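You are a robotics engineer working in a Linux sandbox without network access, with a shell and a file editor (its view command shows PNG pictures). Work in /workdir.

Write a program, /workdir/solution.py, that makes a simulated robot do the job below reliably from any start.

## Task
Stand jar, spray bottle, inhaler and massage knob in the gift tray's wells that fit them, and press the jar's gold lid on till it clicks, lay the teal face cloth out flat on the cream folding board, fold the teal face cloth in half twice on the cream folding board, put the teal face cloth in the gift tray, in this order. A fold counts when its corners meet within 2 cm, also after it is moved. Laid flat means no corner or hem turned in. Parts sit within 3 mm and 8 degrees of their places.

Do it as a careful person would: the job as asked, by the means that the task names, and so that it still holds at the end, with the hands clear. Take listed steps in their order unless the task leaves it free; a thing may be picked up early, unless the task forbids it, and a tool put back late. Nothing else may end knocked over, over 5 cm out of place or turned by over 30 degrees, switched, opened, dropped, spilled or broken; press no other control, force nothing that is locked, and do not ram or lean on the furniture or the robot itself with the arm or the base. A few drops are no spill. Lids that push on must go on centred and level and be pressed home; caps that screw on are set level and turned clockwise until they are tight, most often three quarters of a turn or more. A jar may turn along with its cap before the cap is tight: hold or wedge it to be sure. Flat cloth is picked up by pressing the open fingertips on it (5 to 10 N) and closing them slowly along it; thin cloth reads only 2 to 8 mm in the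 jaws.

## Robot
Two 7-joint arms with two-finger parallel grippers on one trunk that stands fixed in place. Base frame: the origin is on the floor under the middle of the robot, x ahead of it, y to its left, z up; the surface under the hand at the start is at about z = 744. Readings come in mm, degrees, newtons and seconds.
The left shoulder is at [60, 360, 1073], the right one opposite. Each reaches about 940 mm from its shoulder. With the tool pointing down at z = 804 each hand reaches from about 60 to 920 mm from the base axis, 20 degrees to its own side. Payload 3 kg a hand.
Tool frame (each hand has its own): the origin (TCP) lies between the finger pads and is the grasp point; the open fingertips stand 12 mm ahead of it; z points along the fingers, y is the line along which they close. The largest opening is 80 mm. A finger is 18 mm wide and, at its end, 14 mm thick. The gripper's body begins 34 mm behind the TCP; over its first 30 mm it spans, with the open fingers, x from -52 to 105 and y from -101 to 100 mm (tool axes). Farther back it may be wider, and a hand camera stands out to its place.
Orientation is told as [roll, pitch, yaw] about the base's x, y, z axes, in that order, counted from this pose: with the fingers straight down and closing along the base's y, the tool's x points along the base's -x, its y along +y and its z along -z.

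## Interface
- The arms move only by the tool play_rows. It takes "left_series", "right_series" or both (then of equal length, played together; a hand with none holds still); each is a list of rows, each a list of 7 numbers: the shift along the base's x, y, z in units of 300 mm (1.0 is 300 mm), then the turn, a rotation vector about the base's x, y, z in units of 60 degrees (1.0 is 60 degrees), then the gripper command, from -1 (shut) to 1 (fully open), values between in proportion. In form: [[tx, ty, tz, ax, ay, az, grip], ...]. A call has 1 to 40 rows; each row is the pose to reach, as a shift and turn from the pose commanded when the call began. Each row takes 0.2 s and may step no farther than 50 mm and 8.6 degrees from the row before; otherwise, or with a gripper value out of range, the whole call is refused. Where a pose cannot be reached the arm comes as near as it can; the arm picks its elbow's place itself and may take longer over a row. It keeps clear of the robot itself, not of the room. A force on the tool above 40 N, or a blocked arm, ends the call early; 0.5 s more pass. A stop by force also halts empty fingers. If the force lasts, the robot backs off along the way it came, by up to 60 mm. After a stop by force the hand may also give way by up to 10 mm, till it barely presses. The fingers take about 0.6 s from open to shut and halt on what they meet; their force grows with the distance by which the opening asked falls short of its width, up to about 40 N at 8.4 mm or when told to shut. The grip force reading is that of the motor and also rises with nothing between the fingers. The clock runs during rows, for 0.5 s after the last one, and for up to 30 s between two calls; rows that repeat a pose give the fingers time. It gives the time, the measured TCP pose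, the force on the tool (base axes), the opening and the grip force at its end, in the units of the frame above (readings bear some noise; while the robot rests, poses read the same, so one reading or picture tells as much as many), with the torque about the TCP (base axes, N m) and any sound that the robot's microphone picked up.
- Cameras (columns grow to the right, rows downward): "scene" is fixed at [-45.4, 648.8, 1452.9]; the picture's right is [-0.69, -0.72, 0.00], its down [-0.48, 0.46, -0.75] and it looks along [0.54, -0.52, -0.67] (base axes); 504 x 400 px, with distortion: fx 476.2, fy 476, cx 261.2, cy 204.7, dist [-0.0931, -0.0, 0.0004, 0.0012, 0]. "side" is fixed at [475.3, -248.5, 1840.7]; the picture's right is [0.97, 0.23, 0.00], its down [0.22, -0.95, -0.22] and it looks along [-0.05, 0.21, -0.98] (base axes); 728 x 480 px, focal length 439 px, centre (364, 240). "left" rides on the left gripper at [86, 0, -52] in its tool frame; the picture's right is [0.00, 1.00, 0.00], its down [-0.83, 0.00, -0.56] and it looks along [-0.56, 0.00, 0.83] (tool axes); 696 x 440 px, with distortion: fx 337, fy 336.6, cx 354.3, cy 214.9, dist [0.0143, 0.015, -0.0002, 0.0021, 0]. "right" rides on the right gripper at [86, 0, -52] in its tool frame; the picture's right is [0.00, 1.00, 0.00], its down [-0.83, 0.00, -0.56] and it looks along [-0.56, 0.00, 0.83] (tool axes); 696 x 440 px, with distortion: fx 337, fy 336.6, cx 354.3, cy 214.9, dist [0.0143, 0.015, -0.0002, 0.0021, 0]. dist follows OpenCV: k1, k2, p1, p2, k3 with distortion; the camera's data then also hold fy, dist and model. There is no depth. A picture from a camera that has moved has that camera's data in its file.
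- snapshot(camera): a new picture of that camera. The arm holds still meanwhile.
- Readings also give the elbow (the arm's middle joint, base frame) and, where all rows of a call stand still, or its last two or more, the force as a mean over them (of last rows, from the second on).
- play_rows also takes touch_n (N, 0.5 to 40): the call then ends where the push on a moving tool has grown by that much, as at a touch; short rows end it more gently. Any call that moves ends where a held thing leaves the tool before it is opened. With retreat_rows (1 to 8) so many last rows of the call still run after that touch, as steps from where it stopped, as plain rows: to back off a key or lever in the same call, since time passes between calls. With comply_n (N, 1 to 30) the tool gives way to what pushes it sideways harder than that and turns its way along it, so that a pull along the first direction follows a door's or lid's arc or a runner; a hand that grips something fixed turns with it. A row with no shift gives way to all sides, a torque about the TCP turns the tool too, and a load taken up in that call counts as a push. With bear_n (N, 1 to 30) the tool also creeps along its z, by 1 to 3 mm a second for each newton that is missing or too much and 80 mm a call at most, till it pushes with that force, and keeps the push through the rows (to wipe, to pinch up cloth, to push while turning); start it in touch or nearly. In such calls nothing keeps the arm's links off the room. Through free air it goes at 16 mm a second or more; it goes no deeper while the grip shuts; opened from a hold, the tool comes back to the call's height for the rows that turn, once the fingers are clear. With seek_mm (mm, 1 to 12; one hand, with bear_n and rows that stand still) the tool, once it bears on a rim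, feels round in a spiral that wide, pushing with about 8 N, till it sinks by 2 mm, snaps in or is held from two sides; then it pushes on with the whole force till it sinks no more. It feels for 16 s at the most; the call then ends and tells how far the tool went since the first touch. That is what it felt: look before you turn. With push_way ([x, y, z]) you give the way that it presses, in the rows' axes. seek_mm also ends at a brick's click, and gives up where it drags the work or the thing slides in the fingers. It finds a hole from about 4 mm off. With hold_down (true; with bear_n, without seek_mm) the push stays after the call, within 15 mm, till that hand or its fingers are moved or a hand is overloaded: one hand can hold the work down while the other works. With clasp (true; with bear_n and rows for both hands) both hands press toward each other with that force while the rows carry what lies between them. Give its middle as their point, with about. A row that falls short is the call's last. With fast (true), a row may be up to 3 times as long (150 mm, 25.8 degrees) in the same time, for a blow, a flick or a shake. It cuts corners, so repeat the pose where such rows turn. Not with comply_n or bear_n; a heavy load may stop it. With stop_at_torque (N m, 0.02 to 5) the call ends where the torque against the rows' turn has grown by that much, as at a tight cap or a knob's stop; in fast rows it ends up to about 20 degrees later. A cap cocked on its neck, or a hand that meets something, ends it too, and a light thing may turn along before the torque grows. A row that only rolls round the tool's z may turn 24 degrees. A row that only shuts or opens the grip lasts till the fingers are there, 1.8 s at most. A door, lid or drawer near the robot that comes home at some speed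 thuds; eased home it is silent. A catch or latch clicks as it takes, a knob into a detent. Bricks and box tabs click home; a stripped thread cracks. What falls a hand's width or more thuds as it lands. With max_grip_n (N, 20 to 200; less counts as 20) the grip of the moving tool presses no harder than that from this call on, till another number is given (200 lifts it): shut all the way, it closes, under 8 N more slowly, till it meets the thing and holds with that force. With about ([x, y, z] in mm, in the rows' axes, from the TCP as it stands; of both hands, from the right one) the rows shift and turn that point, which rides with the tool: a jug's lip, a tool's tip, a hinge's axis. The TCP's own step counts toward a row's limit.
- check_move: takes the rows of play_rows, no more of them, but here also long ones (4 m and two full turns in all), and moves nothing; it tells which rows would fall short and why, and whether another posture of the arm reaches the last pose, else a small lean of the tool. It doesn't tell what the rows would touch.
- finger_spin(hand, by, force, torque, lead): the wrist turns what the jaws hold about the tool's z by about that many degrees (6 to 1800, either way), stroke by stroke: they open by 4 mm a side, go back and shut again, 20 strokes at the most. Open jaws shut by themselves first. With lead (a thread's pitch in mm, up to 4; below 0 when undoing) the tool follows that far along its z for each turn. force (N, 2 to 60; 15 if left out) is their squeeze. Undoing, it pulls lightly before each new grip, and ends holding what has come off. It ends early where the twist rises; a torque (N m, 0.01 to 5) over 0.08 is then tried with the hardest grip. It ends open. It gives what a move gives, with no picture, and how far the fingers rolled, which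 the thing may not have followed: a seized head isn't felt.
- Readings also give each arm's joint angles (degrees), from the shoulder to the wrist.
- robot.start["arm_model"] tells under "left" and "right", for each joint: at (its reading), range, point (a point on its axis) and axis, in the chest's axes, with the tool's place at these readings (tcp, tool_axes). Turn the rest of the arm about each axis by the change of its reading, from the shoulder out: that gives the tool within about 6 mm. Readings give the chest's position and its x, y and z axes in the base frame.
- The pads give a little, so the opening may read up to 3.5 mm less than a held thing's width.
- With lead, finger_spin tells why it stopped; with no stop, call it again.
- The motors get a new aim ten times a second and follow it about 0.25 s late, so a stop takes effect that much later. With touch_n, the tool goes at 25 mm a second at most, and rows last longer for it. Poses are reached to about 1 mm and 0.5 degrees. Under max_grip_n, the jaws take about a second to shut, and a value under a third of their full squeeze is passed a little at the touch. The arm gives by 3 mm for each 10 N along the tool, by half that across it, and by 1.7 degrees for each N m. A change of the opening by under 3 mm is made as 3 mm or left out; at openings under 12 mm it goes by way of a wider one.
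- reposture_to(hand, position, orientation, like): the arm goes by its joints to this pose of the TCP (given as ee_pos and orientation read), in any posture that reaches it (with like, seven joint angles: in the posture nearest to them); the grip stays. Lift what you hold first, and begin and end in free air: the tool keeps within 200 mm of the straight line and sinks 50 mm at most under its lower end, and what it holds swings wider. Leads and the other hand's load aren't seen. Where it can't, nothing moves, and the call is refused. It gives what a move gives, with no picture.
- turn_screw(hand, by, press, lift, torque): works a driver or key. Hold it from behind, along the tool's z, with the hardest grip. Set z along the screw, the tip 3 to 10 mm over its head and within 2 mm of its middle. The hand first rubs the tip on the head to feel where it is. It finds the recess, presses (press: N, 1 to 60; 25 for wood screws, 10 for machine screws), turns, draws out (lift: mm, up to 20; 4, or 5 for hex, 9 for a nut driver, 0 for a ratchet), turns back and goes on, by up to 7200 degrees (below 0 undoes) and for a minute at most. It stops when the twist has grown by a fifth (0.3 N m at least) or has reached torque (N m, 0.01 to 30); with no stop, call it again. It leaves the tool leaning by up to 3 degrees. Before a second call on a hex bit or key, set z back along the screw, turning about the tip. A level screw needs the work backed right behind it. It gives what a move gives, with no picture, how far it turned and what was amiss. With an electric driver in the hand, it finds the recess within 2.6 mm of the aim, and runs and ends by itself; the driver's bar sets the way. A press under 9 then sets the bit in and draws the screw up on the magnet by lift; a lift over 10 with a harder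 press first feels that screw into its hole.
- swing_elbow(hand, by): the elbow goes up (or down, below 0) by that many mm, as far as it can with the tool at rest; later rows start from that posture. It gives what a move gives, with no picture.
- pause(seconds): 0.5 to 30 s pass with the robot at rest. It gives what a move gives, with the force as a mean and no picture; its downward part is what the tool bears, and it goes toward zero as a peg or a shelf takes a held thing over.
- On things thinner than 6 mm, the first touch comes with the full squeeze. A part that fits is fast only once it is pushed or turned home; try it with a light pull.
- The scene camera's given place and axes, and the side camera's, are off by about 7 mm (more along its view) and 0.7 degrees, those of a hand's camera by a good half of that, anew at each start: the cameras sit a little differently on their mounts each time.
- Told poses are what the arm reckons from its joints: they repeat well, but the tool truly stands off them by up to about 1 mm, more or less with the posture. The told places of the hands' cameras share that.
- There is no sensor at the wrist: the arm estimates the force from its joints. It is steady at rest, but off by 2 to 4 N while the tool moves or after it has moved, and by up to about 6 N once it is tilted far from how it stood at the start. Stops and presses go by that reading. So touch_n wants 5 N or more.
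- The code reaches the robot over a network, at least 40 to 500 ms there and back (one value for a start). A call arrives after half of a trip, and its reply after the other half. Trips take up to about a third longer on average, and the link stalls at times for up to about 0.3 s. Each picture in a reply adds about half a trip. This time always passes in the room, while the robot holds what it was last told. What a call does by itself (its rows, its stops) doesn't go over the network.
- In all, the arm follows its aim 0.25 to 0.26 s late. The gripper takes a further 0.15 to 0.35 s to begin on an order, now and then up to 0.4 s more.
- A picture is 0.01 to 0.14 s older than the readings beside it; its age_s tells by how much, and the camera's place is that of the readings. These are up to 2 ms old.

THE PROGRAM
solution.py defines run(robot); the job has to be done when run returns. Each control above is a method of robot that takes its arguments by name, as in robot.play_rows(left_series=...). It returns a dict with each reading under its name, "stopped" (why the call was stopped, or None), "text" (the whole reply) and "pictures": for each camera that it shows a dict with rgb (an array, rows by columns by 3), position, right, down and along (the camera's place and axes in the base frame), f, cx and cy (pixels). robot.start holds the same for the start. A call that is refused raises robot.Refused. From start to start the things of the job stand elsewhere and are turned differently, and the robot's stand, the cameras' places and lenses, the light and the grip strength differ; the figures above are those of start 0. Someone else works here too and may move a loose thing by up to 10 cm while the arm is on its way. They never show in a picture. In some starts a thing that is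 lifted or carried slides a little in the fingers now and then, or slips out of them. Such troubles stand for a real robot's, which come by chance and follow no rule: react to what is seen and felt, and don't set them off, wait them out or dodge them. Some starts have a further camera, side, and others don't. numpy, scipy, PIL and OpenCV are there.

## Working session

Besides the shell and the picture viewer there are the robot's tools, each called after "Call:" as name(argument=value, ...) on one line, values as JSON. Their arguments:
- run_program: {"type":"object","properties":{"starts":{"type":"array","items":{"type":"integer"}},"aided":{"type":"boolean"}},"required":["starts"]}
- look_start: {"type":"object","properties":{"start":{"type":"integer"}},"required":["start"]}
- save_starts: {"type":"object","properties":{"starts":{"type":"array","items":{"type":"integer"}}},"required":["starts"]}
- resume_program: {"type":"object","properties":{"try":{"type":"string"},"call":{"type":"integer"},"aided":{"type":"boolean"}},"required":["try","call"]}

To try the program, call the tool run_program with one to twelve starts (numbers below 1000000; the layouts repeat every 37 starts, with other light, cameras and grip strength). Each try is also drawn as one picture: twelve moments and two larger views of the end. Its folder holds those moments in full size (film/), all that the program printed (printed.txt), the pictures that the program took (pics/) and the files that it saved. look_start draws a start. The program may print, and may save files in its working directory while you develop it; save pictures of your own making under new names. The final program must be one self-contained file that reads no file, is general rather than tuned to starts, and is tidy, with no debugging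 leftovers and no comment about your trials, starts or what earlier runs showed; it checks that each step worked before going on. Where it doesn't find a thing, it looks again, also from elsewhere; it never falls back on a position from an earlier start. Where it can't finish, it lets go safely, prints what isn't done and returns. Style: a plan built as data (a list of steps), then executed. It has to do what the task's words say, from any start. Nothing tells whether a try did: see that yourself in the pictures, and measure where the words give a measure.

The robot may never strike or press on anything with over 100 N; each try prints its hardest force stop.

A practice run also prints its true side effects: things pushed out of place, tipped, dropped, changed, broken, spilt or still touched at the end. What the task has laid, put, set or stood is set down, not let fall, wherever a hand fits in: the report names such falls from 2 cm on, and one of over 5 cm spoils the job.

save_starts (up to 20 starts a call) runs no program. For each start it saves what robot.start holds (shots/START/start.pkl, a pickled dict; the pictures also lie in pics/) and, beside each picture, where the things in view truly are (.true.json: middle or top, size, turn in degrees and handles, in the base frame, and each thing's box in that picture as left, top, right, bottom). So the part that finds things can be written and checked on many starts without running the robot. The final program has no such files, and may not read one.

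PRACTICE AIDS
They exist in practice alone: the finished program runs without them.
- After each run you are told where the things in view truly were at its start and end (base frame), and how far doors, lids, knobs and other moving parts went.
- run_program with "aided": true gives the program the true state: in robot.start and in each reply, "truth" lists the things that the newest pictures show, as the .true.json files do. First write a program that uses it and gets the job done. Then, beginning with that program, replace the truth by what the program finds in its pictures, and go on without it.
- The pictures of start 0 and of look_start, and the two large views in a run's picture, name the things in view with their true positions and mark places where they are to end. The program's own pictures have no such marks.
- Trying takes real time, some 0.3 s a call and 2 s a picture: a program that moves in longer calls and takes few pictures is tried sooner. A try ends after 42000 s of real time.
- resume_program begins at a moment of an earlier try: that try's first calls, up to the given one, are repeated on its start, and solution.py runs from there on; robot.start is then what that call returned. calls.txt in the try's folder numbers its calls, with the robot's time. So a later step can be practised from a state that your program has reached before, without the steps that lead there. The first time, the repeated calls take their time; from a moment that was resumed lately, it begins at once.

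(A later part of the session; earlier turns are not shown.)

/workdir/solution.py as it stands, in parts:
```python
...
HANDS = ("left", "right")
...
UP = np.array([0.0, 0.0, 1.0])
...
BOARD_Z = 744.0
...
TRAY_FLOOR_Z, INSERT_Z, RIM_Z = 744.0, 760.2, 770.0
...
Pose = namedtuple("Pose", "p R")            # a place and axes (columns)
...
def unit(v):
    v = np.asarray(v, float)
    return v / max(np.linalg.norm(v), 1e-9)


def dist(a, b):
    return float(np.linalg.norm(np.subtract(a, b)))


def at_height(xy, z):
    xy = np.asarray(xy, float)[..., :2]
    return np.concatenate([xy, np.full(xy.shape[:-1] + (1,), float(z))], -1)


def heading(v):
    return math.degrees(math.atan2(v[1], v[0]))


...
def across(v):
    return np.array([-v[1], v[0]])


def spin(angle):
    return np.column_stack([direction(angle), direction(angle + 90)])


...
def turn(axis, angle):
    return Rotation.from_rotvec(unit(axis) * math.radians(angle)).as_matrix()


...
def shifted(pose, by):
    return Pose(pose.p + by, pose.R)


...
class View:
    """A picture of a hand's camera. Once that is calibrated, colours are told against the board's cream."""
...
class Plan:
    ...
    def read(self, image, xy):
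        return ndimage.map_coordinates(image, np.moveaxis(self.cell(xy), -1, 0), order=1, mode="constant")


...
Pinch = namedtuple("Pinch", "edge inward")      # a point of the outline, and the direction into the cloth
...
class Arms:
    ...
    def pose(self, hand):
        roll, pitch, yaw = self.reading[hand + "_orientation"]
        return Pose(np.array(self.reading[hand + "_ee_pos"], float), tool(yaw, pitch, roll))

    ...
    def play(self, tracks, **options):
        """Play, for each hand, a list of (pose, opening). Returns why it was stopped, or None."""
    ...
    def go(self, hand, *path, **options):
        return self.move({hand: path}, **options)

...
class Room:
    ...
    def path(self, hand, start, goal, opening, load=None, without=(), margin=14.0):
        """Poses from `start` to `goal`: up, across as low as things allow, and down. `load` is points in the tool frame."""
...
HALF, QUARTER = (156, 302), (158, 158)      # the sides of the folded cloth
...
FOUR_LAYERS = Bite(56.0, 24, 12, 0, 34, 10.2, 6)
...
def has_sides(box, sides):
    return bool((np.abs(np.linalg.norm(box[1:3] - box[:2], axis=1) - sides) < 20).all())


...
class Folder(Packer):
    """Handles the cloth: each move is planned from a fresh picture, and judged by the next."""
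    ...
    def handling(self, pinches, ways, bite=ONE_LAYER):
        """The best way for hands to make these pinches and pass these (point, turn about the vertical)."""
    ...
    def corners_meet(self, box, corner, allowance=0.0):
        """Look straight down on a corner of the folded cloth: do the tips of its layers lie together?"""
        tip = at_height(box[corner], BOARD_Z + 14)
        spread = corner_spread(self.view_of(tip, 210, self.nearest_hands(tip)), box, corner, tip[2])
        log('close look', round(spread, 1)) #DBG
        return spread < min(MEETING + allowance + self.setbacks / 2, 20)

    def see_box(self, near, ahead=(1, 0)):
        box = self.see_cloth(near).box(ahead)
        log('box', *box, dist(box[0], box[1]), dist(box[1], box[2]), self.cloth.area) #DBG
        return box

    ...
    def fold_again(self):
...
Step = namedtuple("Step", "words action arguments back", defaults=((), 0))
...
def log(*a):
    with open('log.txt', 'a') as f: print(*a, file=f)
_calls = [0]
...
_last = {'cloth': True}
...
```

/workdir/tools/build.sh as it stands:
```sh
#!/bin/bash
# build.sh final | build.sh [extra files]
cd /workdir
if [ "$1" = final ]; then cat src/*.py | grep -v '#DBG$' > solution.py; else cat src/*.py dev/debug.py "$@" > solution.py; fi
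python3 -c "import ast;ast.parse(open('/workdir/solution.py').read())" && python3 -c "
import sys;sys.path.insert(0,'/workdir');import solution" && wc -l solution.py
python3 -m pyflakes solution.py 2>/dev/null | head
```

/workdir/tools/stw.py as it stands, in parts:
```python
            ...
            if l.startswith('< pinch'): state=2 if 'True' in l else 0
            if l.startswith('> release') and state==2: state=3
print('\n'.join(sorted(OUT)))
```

```bash
cd /workdir; cat > dev/cycle.py <<'E'

# stow experiments: lift the folded cloth and lay it down again on the board
_last.update(limit=800)
# inset, laying roll, roll at release (None: stays), height, opening at release
_SETS = [(28, 12, -10, 42, 70), (50, 10, -10, 42, 70), (75, 8, -10, 42, 70), (50, 10, None, 56, 80)]
_k = [None]
def _true():
    c = [t for t in _last['truth'] if t['name'] == 'teal face cloth']
    if not c: return 99, 99
    c = np.array(c[0]['own_corners']); return max(dist(a[:2], b[:2]) for a, b in itertools.combinations(c, 2)), c[:, 2].min() - 744
def _cycles(self):
    if _k[0] is None: _k[0] = int(abs(self.arms.robot.start['left_ee_pos'][0] * 10))
    home = None; arms = self.arms
    for n in range(5):
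        k = _k[0]; inset, laying, last, height, opening = _SETS[k % len(_SETS)]
        bite = FOUR_LAYERS._replace(laying=laying, lead=44)
        box = self.cloth.box((1, 0)); side = self.side
        sp, z = _true()
        if not has_sides(box, QUARTER) or sp > 25 or z > 14: return False
        _k[0] += 1
        if home is None: home = box.mean(0)
        ahead = unit(box[1] - box[0]); tip, aside = box[1 + (side > 0)], side * across(ahead)
        pinch = Pinch(tip - inset * ahead, -aside); offset = box.mean(0) - pinch.edge - bite.lead * pinch.inward
        change = -heading(ahead); back = spin(change) @ offset
        ways = [(at_height(box.mean(0) + share * offset, BOARD_Z + up), 0) for share, up in ((-0.6, 100), (0.6, 265))]
        ways += [(at_height(home + share * back, TRAY_FLOOR_Z + up), change)
                 for share, up in ((1.3, 265), (1.3, 215), (0.9, 165), (0, 110), (-0.8, 66), (-1, height))]
        plan = min((self.handling({hand: pinch}, {hand: ways}, bite) for hand in HANDS), key=first)
        if plan.cost == math.inf: continue
        (hand, path), = plan.paths.items()
        log('> stow'); log('SET', k % len(_SETS), n)
        log(f'> handle H({plan.cost:.0f},{hand[0]}{pinch.edge}{heading(pinch.inward):.0f}')
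        if self.pinch(plan):
            log('SHOT closed', _calls[0] + 1); View(arms.robot.snapshot(camera=hand)["pictures"][hand], arms.pose(hand), 0)
            arms.go(hand, *path[1:5], step=24.0); arms.play({hand: [(path[4], 0.0)] * 5}); arms.go(hand, *path[5:], step=24.0)
            if last is not None:
                arms.go(hand, Pose(path[-1].p, turn(at_height(across(spin(change) @ pinch.inward), 0), bite.roll + laying - last) @ path[-1].R))
            log('> release')
            log('SHOT held', _calls[0] + 1); arms.robot.snapshot(camera=hand)
            arms.play({hand: [(arms.pose(hand), opening)]})
            log('SHOT open', _calls[0] + 1); arms.robot.snapshot(camera=hand)
            arms.go(hand, shifted(arms.pose(hand), 90 * UP), step=30.0)
            log('RELEASED')
        self.misses.clear()
        box = self.see_box(home); log('landed', spin(-change) @ (box.mean(0) - home) @ np.array([aside, ahead]).T)
        self.corners_meet(box, 1 + (side > 0))
        log('< stow cycle')
    return False
def _fold2(self):
    Folder.fold_again(self); return has_sides(self.cloth.box((1, 0)), QUARTER)
PLAN = PLAN[:1] + PLAN[8:10] + [Step('fold2', _fold2, back=2), Step('cycles', _cycles, back=3)]
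MOST_SETBACKS = 50
E
python3 - <<'E'
import re
s=open('/workdir/tools/stw.py').read()
s=s.replace("if l.startswith('> release') and state==2: state=3","if l.startswith('> release') and state==2: state=4 if 'CYC' in globals() else 3\n            if l.startswith('RELEASED'): state=3\n            if l.startswith('SHOT'): CYC=1")
open('/workdir/tools/stw.py','w').write(s)
E
tools/build.sh dev/cycle.py; python3 -c "import ast;ast.parse(open('/workdir/solution.py').read())"; grep -v "^#.*look" runs/029_start21/log.txt | sed -n '/> pack spray/,$p' | cut -c1-190 | head -70
```

```text
2306 solution.py
> pack spray bottle
> next_transfer spray bottle
< next_transfer (spray bottle, None, G(13,left,[ 10. -25.],w20/36))
> take spray bottle G(13,left,[ 10. -25.],w20/36)
#32 [53.9 +11s] 16  L [684.4, 508.6, 863.6] [0.4, -25.1, 9.7] w36.5 g0.1 F[-0.1, -0.3, 0.9] J[-24, 28, 8, 124, -17, 4, 9] 
#34 [55.3 +3s] 2  L [683.5, 507.2, 838.2] [-0.1, -24.9, 9.9] w36.5 g0.0 F[0.1, -0.7, 1.5] J[-23, 32, 7, 123, -17, 1, 9] 
#35 [57.6 +6s] 3 {'touch_n': 9} L [683.5, 508.7, 794.5] [-0.1, -24.9, 9.9] w36.5 g0.1 F[-0.8, 0.5, 3.5] J[-20, 38, 4, 121, -17, -3, 10] 
#36 [59.0 +5s] 1  L [683.5, 508.7, 794.8] [-0.1, -25.0, 10.4] w19.8 g27.8 F[-0.7, 0.0, 3.3] J[-20, 38, 3, 121, -17, -3, 10] 
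< take True
> put_in_well
> carry [ 666.6 -104.1  744. ] 70 ()
#38 [60.8 +7s] 25  L [682.9, 498.1, 865.8] [-0.1, -24.9, 10.4] w0.0 g19.7 F[-1.3, -0.9, 1.2] J[-22, 28, 8, 124, -16, 4, 10] stopped in row 5 (left hand): the held thing left the tool; the co
#39 [62.4 +4s] 1  L [682.8, 498.3, 865.9] [-0.1, -25.0, 10.5] w31.9 g0.0 F[-1.7, 0.4, 0.6] J[-22, 28, 8, 124, -16, 4, 10] 
#40 [63.6 +3s] 3  L [682.5, 498.4, 930.6] [-0.1, -24.9, 10.5] w31.9 g0.1 F[0.4, -0.3, -0.4] J[-27, 19, 14, 125, -12, 11, 6] 
> search_thing spray bottle
> search function [140.  272.7] spray bottle
#41 [64.4 +2s] 1  L [682.3, 498.3, 948.3] [-0.1, -24.9, 10.4] w31.9 g0.1 F[-0.7, 0.7, -0.5] J[-28, 17, 15, 125, -11, 13, 5] 
#42 [66.5 +5s] 6  L [607.0, 498.8, 986.3] [0.1, 1.7, -0.2] w79.8 g0.1 F[0.5, 1.6, 0.4] J[-33, 10, 20, 120, -5, 53, -11] 
> examine View spray bottle
#44 [69.1 +5s] 5  L [646.6, 574.1, 951.1] [-0.2, 2.3, 0.3] w79.8 g0.0 F[-0.2, 1.1, 0.9] J[-34, 22, 16, 107, -8, 54, -14] 
examine 2.51881977853304 [684.4 585.1 752. ] 87.70008231188893 90.94718407775375
< examine True
< search True
< search_thing None
< carry None
< put_in_well None
> next_transfer spray bottle
< next_transfer (massage knob, [572.4 345.6 744. ], G(6,left,[  0. -10.],w37/53))
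> take massage knob G(6,left,[  0. -10.],w37/53)
#46 [76.0 +13s] 6  L [693.0, 437.5, 843.2] [0.3, -10.0, -0.4] w52.8 g0.0 F[-1.2, 0.2, 0.7] J[-23, 32, 16, 115, -16, 25, 3] 
#48 [77.5 +3s] 2  L [691.5, 438.0, 817.6] [-0.2, -9.8, 0.2] w52.8 g0.0 F[-0.1, 0.5, 1.6] J[-23, 35, 15, 114, -16, 23, 4] 
#49 [79.2 +4s] 2 {'touch_n': 9} L [691.7, 437.2, 790.7] [0.1, -10.4, 0.2] w52.8 g0.0 F[-1.6, 1.2, 2.0] J[-21, 38, 13, 114, -18, 19, 5] 
#50 [80.9 +5s] 1  L [691.6, 437.2, 790.7] [0.0, -10.4, 0.2] w35.5 g28.6 F[-1.6, 1.3, 1.8] J[-21, 38, 13, 114, -18, 19, 5] 
< take True
> set_down [572.4 345.6 744. ]
> carry [572.4 345.6 744. ] 25
#52 [83.0 +6s] 8  L [609.2, 374.7, 815.5] [0.1, -10.5, 0.2] w0.0 g18.5 F[-0.5, 1.6, -0.2] J[-16, 25, 12, 133, -19, 13, 13] stopped in row 6 (left hand): the held thing left the tool; the com
#53 [84.4 +4s] 1  L [609.4, 374.5, 815.5] [0.1, -10.4, 0.2] w49.0 g0.2 F[-1.0, 2.1, -0.1] J[-16, 25, 12, 133, -19, 13, 12] 
#54 [85.6 +3s] 3  L [609.4, 374.9, 864.9] [0.0, -10.4, 0.2] w49.0 g0.0 F[-0.7, 0.2, 0.7] J[-20, 18, 17, 134, -14, 19, 8] 
> search_thing massage knob
> search function [ 87.8 149.7] massage knob
#55 [86.8 +2s] 3  L [608.9, 374.4, 935.2] [0.0, -10.4, 0.2] w49.0 g0.0 F[-0.8, 0.4, 2.4] J[-23, 8, 21, 134, -6, 28, 3] 
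#56 [88.8 +5s] 7  L [603.2, 375.5, 971.3] [0.3, 11.8, 0.2] w80.0 g0.1 F[-0.5, 1.9, 0.6] J[-21, 13, 21, 116, -6, 64, 3] 
> examine View massage knob
#58 [92.0 +5s] 5  L [671.4, 427.5, 943.2] [-0.1, 2.2, 0.0] w80.0 g0.0 F[-0.5, 2.5, 1.4] J[-23, 22, 18, 110, -8, 52, -1] 
examine 3.043585779457024 [679.5 425.3 771.3] 0.0 0.0
< examine True
< search True
< search_thing None
< carry None
< set_down None
> next_transfer spray bottle
< next_transfer (gold lid, [572.4 345.6 744. ], G(26,left,[10.  0.],w44/60))
> take gold lid G(26,left,[10.  0.],w44/60)
#60 [99.7 +16s] 8  L [638.8, 656.9, 800.9] [-0.1, 0.0, 9.8] w60.0 g0.0 F[-0.6, 1.1, 1.2] J[-36, 40, 9, 103, -9, 38, -12] 
#62 [101.1 +2s] 2  L [640.2, 655.8, 775.9] [-0.1, 0.0, 9.8] w60.0 g0.0 F[-1.5, 1.3, 1.9] J[-35, 43, 8, 102, -10, 36, -11] 
#63 [102.4 +3s] 1 {'touch_n': 9} L [640.1, 656.4, 759.0] [-0.1, 0.0, 10.3] w60.0 g0.1 F[-0.7, 0.6, 3.2] J[-35, 45, 8, 101, -10, 34, -10] 
#64 [104.1 +5s] 1  L [640.1, 656.4, 759.1] [-0.1, 0.0, 10.3] w43.3 g27.5 F[-0.5, 0.4, 3.1] J[-35, 45, 8, 101, -10, 34, -10] 
< take True
> set_down [572.4 345.6 744. ]
> carry [572.4 345.6 744. ] 25
#66 [107.6 +12s] 13  L [573.1, 345.2, 788.2] [0.0, -0.2, -9.9] w43.3 g28.2 F[-0.7, 2.3, 1.5] J[-15, 26, 15, 133, -17, 22, 4] 
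inhand gold lid 0.5
< carry View
#68 [108.6 +5s] 1  L [573.0, 345.1, 768.2] [0.4, -0.1, -9.9] w43.3 g27.4 F[-0.6, 0.8, 1.5] J[-14, 29, 13, 132, -19, 20, 6] 
#69 [109.8 +6s] 1 {'touch_n': 6} L [573.4, 345.5, 762.9] [0.0, 0.1, -9.9] w43.3 g28.0 F[-0.8, 0.9, 2.7] J[-14, 30, 13, 132, -19, 20, 5] stopped in row 1 (left hand): the force on the tool ch
#70 [111.0 +4s] 1  L [573.5, 345.5, 762.9] [-0.1, 0.1, -9.9] w56.4 g0.0 F[-0.9, 0.8, 2.0] J[-14, 30, 13, 132, -19, 20, 5] 
#71 [112.2 +3s] 3  L [573.0, 345.6, 802.0] [0.0, 0.1, -9.9] w56.4 g0.1 F[-0.1, 2.4, -0.9] J[-16, 24, 16, 134, -16, 24, 3] 
< set_down None
> next_transfer spray bottle
```

```bash
cd /workdir; grep -v "^#" runs/029_start21/log.txt | sed -n '/> pack spray/,$p' | cut -c1-130 | sed -n '45,100p'; cat src/65_rigid.py
```

```text
> set_down [482.4 345.6 744. ]
> carry [482.4 345.6 744. ] 25
inhand massage knob 0.0
< carry View
< set_down None
> next_transfer spray bottle
> empty_hands
< empty_hands None
> pack spray bottle
> next_transfer spray bottle
> empty_hands
< empty_hands None
> pack spray bottle
> next_transfer spray bottle
> empty_hands
< empty_hands None
> pack spray bottle
> next_transfer spray bottle
> empty_hands
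< empty_hands None
> pack spray bottle
> next_transfer spray bottle
> empty_hands
< empty_hands None
> pack spray bottle
> next_transfer spray bottle
> empty_hands
< empty_hands None
> pack spray bottle
> next_transfer spray bottle
> empty_hands
< empty_hands None
> pack spray bottle
> next_transfer spray bottle
> empty_hands
< empty_hands None
> pack spray bottle
> next_transfer spray bottle
> empty_hands
< empty_hands None
> pack spray bottle
> next_transfer spray bottle
> empty_hands
< empty_hands None
> pack spray bottle
> next_transfer spray bottle
> empty_hands
< empty_hands None


# ---------------------------------------------------------------- packing the round things

TRIES = 16

# What a hand carries. In the tool frame, `held` is its stance, and `rest` the foot and axes that are to be set upright.
Load = namedtuple("Load", "hand thing held rest pattern opening")


class Packer(Worker):
    """Brings the round things to their places, by way of the board where one hand cannot do it alone."""

    def pack(self, thing):
        for _ in range(TRIES):
            if thing not in self.room.stances:
                self.search_thing(thing)
            if self.at_place(thing):
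                if self.accept(thing):
                    return True
                continue
            moved, spot, grasp = self.next_transfer(thing)
            if self.take(moved, grasp):
                if spot is None and self.arms.width(grasp.hand) < moved.grip_width + 1.5:
                    self.put_lid_on() if thing is LID else self.put_in_well()
                if self.load:
                    self.set_down(spot)
        raise Trouble(f"the {thing.name} did not get to its place")

    def at_place(self, thing):
        stance = self.room.stances[thing]
        return stands(stance) and dist(stance.p, self.place_of(thing)) < 5

    def next_transfer(self, thing):
        """What to move next for this thing's sake: (which thing, spot on the board or None for its place, grasp)."""
        room = self.room
        here, goal, without = room.stances[thing], self.place_of(thing), (JAR,) if thing is LID else ()
        options = [(cost, None, take) for cost, take, _ in room.transfers(thing, here, goal, without)[:1]
                   if room.stands_level(thing, here)]
        staged = any(dist(thing.middle(here)[:2], spot[:2]) < 20 for spot in room.free_spots(thing))
        if not (options and (staged or options[0][0] < 70)):
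            for spot in room.free_spots(thing):
                there = room.transfers(thing, here, spot) if dist(here.p, spot) > 20 or not stands(here) else []
                onward = there and room.transfers(thing, upright(spot), goal, without)
                if onward:
                    options.append((there[0][0] + onward[0][0] + 40, spot, there[0][1]))
                    if there[0][2].cost + onward[0][1].cost < 60:
                        break
        if not stands(here) and not (staged and options):
            for spot in room.free_spots(thing)[:3]:
                options += [(cost + 250, spot, take) for cost, take, _ in room.transfers(thing, here, spot, laying=True)[:1]]
        if min(options, key=first, default=[math.inf])[0] > 450:
            for spot, laying in itertools.product(room.free_spots(thing)[:2], (False,) if stands(here) else (False, True)):
                options += [(cost + 250 + 100 * laying, spot, take) for cost, take, _ in room.transfers(thing, here, spot, (), laying, True)[:1]]
        _, spot, take = min(options, key=first, default=(0, None, None))
        if take and take.cost < 100:
            return thing, spot, take
        neighbours = [t for t in room.stances if t is not thing and t not in self.placed and dist(room.stances[t].p, here.p) < 170]
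        for other in sorted(neighbours, key=lambda t: dist(room.stances[t].p, here.p)):
            eased = min((g.cost for hand in HANDS for g in room.grasps(hand, thing, here, (other,))), default=math.inf)
            if take is None or eased < take.cost - 50:
                for aside in reversed(room.free_spots(other)):
                    for _, taking, putting in room.transfers(other, room.stances[other], aside)[:1]:
                        if dist(aside, here.p) > 170 and putting.cost < 60:
                            return other, aside, taking
        if take is None:
            raise Trouble(f"no hand finds room to move the {thing.name}")
        return thing, spot, take

    def take(self, thing, grasp):
        """Grip the thing. Returns whether it is in the hand."""
        arms, room, (_, hand, pose, width, opening) = self.arms, self.room, grasp
        expected = room.stances[thing]
        rise = thing.hull(expected)[:, 2].max() - pose.p[2] + FINGERTIP + 8
        above = shifted(pose, (rise + 25) * UP)
        stop = self.travel(hand, above, opening)
        view = arms.look(hand)
        self.note_things(view)
        seen = self.note_thing(view, thing)
        if not seen:
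            self.search_thing(thing)
        stance = room.stances[thing]
        if dist(stance.p, expected.p) > 8 or stance.R[:, 2] @ expected.R[:, 2] < 0.99:
            return False
        if not seen:
            stop = self.travel(hand, above, opening)
        height = (pose.p - expected.p) @ expected.R[:, 2]
        pose = shifted(pose, stance.p - expected.p + height * (stance.R - expected.R)[:, 2])
        if not (stop or arms.go(hand, shifted(pose, rise * UP)) or arms.go(hand, pose, touch_n=9)):
            arms.grip(hand, 0.0)
            if -5 < arms.width(hand) - width < 8:
                view, across_jaws, axis = arms.look(hand), pose.R[:, 1], stance.R[:, 2]
                skew = wrap(math.degrees(math.asin(np.clip(axis @ across_jaws, -1, 1))), 90)
                R = turn(np.cross(across_jaws, axis), skew) @ stance.R
                stance = fit_outline([view], thing, Pose(thing.middle(stance) - thing.height / 2 * R[:, 2], R), reaches=(4.0, 2.0))
                held = relative(view.hand, stance)
                self.load = Load(hand, thing, held, held, Pattern(view, thing, stance), opening)
                del room.stances[thing]
                return True
            arms.grip(hand, opening)
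        room.failures.append(grasp)
        arms.go(hand, shifted(arms.pose(hand), (rise + 25) * UP))
        return False

    def load_stance(self):
        return absolute(self.arms.pose(self.load.hand), self.load.held)

    def carry(self, base, height, without=()):
        """Bring the load to that height over `base` and look at it. Returns the picture, or None."""
        hand, thing, held, rest, _, opening = self.load
        put = self.room.putting(hand, rest, base, opening, without)
        if put.cost == math.inf:
            return None
        stop = self.travel(hand, holding_pose(rest, put.yaw, base + height * UP), 0.0, load=thing.hull(held), step=32.0)
        view = self.look_at_load()
        return None if stop else view

    def look_at_load(self):
        """A picture, by which a load that has slid is measured anew; None if it is lost."""
        hand, thing, held, rest, pattern, _ = self.load
        if self.arms.dropped(hand):
            self.let_go()
            self.search_thing(thing)
            return None
        view = self.arms.look(hand)
        drop = pattern.drop(view, self.load_stance())
        log('inhand', thing.name, drop) #DBG
        if abs(drop) > 1.5:
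            slid = -drop * held.R[:, 2]
            self.load = self.load._replace(held=shifted(held, slid), rest=shifted(rest, slid))
        thing.shadow(view, self.load_stance(), view.hidden)
        return view

    def let_go(self, stance=None):
        """Open the jaws a little and rise clear of the load, which is to be left at that stance."""
        arms, (hand, thing, *_, opening) = self.arms, self.load
        stance = self.room.stances[thing] = stance or self.load_stance()
        self.load = None
        arms.grip(hand, opening - 4)
        here = arms.pose(hand)
        arms.go(hand, Pose(at_height(here.p, max(thing.hull(stance)[:, 2].max(), here.p[2] - 20) + FINGERTIP + 30), here.R))

    def lower(self, base, beyond):
        """Bring the load's foot to just over `base`, and on down till it touches."""
        arms, hand, rest = self.arms, self.load.hand, self.load.rest
        yaw = angles_of(arms.pose(hand).R)[0]
        heights = [h for h in (20, 5) if h < absolute(arms.pose(hand), rest).p[2] - base[2] or h == 5]
        if arms.go(hand, *(holding_pose(rest, yaw, base + h * UP) for h in heights)) is None:
            arms.go(hand, holding_pose(rest, yaw, base - beyond * UP), touch_n=6)

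    def feel_in(self, mouth, depth):
        """Lower the load over or into a mouth, trying places round it while it meets the rim. Returns whether it went."""
        arms, hand = self.arms, self.load.hand
        for offset in at_height([(0, 0), *2.5 * ring(6)[[0, 3, 1, 4, 2, 5]]], 0):
            self.lower(mouth + offset, depth + 4)
            log('depth', self.load_stance().p - mouth + depth * UP) #DBG
            if arms.dropped(hand):
                return True
            if self.load_stance().p[2] > mouth[2] - 3.5:
                self.look_at_load()
            if self.load_stance().p[2] < mouth[2] - 3.5:
                return True
            arms.go(hand, shifted(arms.pose(hand), 7 * UP))
        arms.go(hand, shifted(arms.pose(hand), 30 * UP))
        return False

    def set_down(self, spot=None):
        """Stand the load on the board: on that spot, else on the first that will do; failing that, lay it there."""
        thing = self.load.thing
        for laying, base in itertools.product((False, True), ([] if spot is None else [spot]) + self.room.free_spots(thing)):
            if laying:
                self.load = self.load._replace(rest=on_its_side(thing, self.load.held))
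            if self.carry(base, 25):
                self.lower(base, 10)
                self.let_go(upright(base))
                if laying:
                    self.search_thing(thing)
            if self.load is None:
                return
        raise Trouble(f"the {thing.name} could not be set down")

    def find_tray_again(self):
        """Look from higher up for a tray that is no longer where it was."""
        hand, thing, held = self.load[:3]
        self.follow(hand, self.room.viewpoint(hand, at_height(self.room.tray.middle, RIM_Z), 330) or PARK[hand], 0.0,
                    load=thing.hull(held), step=32.0)
        view = self.look_at_load()
        return view is not None and self.note_tray(view)

    def over_place(self, height, aim, without=()):
        """Carry the load over its place, which `aim` measures in a picture. Returns that place, or None."""
        thing = self.load.thing
        for _ in range(3):
            expected = self.place_of(thing)
            view = self.carry(expected, height, without)
            if view is None:
                return None
            place = aim(view)
            if place is not None and dist(place, expected) < 8:
                return place
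            if place is None and not self.find_tray_again():
                return None
        return None

    def put_in_well(self):
        thing = self.load.thing
        well = self.over_place(70, lambda view: self.place_of(thing) if self.note_tray(view, thing.name) else None)
        if well is not None and self.feel_in(at_height(well, INSERT_Z), INSERT_Z - well[2]):
            self.let_go(upright(well))

    def seat_on_jar(self, view):
        jar = fit_outline([view], JAR, self.room.stances[JAR], lowest=INSERT_Z + 2)
        return jar.p + LID_SEAT * UP if edge_match(view, JAR, jar, INSERT_Z + 2) > 0.7 else None

    def put_lid_on(self):
        arms, hand = self.arms, self.load.hand
        seat = self.over_place(60, self.seat_on_jar, (JAR,))
        arms.sounds.clear()
        if seat is not None and self.feel_in(seat + (JAR.height - LID_SEAT) * UP, JAR.height - LID_SEAT + 2):
            if not arms.dropped(hand):
                arms.press(hand, 12, 6)
            self.let_go(upright(self.place_of(LID)))

    def press_lid(self):
        """Bear on the lid's middle with shut fingers till it clicks."""
        arms, room = self.arms, self.room
        for _ in range(3):
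            lid = room.stances[LID]
            ways = [(grasp.cost + dist(arms.pose(hand).p, lid.p) / 30, hand, grasp.pose.R)
                    for hand in HANDS for grasp in room.grasps(hand, LID, lid)]
            if "snap" in arms.sounds or not ways:
                break
            _, hand, R = min(ways, key=first)
            offset = LID.height * UP - R @ (9 * np.clip(-angles_of(R)[1] / 5, -1, 1), 0, FINGERTIP)
            self.travel(hand, Pose(lid.p + offset + 45 * UP, R), 60.0)
            view = arms.look(hand)
            with self.hiding(view, LID):
                seen = confirm(view, LID, lid)[1]
            log('lid seen', seen and seen.p - lid.p) #DBG
            if seen is None or dist(seen.p, lid.p) > 6:
                if not self.accept(LID):
                    return False
                seen = lid = room.stances[LID]
                self.travel(hand, Pose(lid.p + offset + 45 * UP, R), 60.0)
            on_top = Pose(at_height((seen.p + lid.p) / 2, lid.p[2]) + offset, R)
            arms.go(hand, shifted(on_top, 25 * UP), shifted(on_top, 7 * UP), opening=0.0)
            arms.go(hand, shifted(on_top, -3 * UP), touch_n=8)
            arms.press(hand, 30, 8)
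            if "snap" not in arms.sounds:
                arms.go(hand, shifted(arms.pose(hand), -9 * UP), step=1.5, ease=False)
            arms.go(hand, shifted(on_top, 50 * UP))
        if "snap" not in arms.sounds:
            print("No click was heard from the lid.")
        return True

    def sits_home(self, view, thing):
        place = self.place_of(thing)
        with self.hiding(view, thing):
            stance = fit_outline([view], thing, upright(place), lowest=INSERT_Z + 2)
            edges = edge_match(view, thing, stance, INSERT_Z + 2)
            tinted = tint_match(view, thing, stance) if place[2] + thing.tinted[1] > RIM_Z else 1.0
        log('home', thing.name, stance.p - place, round(edges, 2), round(tinted, 2)) #DBG
        return edges > 0.7 and tinted > 0.4 and dist(stance.p, place) < 4.5

    def accept(self, thing):
        """Check in two pictures, aslant and from above, that the thing is at its place; if not, find out where it is."""
        place = self.place_of(thing)
        hands = sorted(HANDS, key=lambda hand: dist(self.arms.pose(hand).p, place))
        self.placed.add(thing)
        self.room.stances[thing] = upright(place)
        votes = [self.sits_home(self.arms.look(hands[0]), thing)]
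        for yaw, aslant in ((0, 0), (-SIDE[hands[0]] * 60, 25), (0, 25)):
            view = self.view_of(self.place_of(thing), 240, hands, yaw, aslant)
            votes.append(self.sits_home(view, thing) or self.note_tray(view) and self.sits_home(view, thing))
            if sum(votes) == 2:
                return True
        self.placed.discard(thing)
        self.search_thing(thing)
        return False

    def see_tray(self):
        """Look down on the tray's wells and bring its place up to date. Returns the picture."""
        for _ in range(2):
            wells = at_height(self.room.tray.point((0, INSERT_FROM)), RIM_Z)
            view = self.view_of(wells, 260, self.nearest_hands(wells))
            if self.note_tray(view) and self.room.tray.covers(wells):
                break
            with contextlib.suppress(Trouble):
                self.search(self.note_tray, wells[:2] - self.room.board, "gift tray")
        return view

    def check_things(self):
        view = self.see_tray()
        return all(self.sits_home(view, thing) or self.accept(thing) for thing in THINGS[1:])

    def empty_hands(self):
        """Set down what is still held."""
        with contextlib.suppress(Trouble):
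            if self.load:
                self.set_down()
        if self.load:
            pose = self.arms.pose(self.load.hand)
            self.arms.go(self.load.hand, Pose(at_height(pose.p, TABLE_Z + FINGERTIP), pose.R), touch_n=6)
            self.let_go()
```

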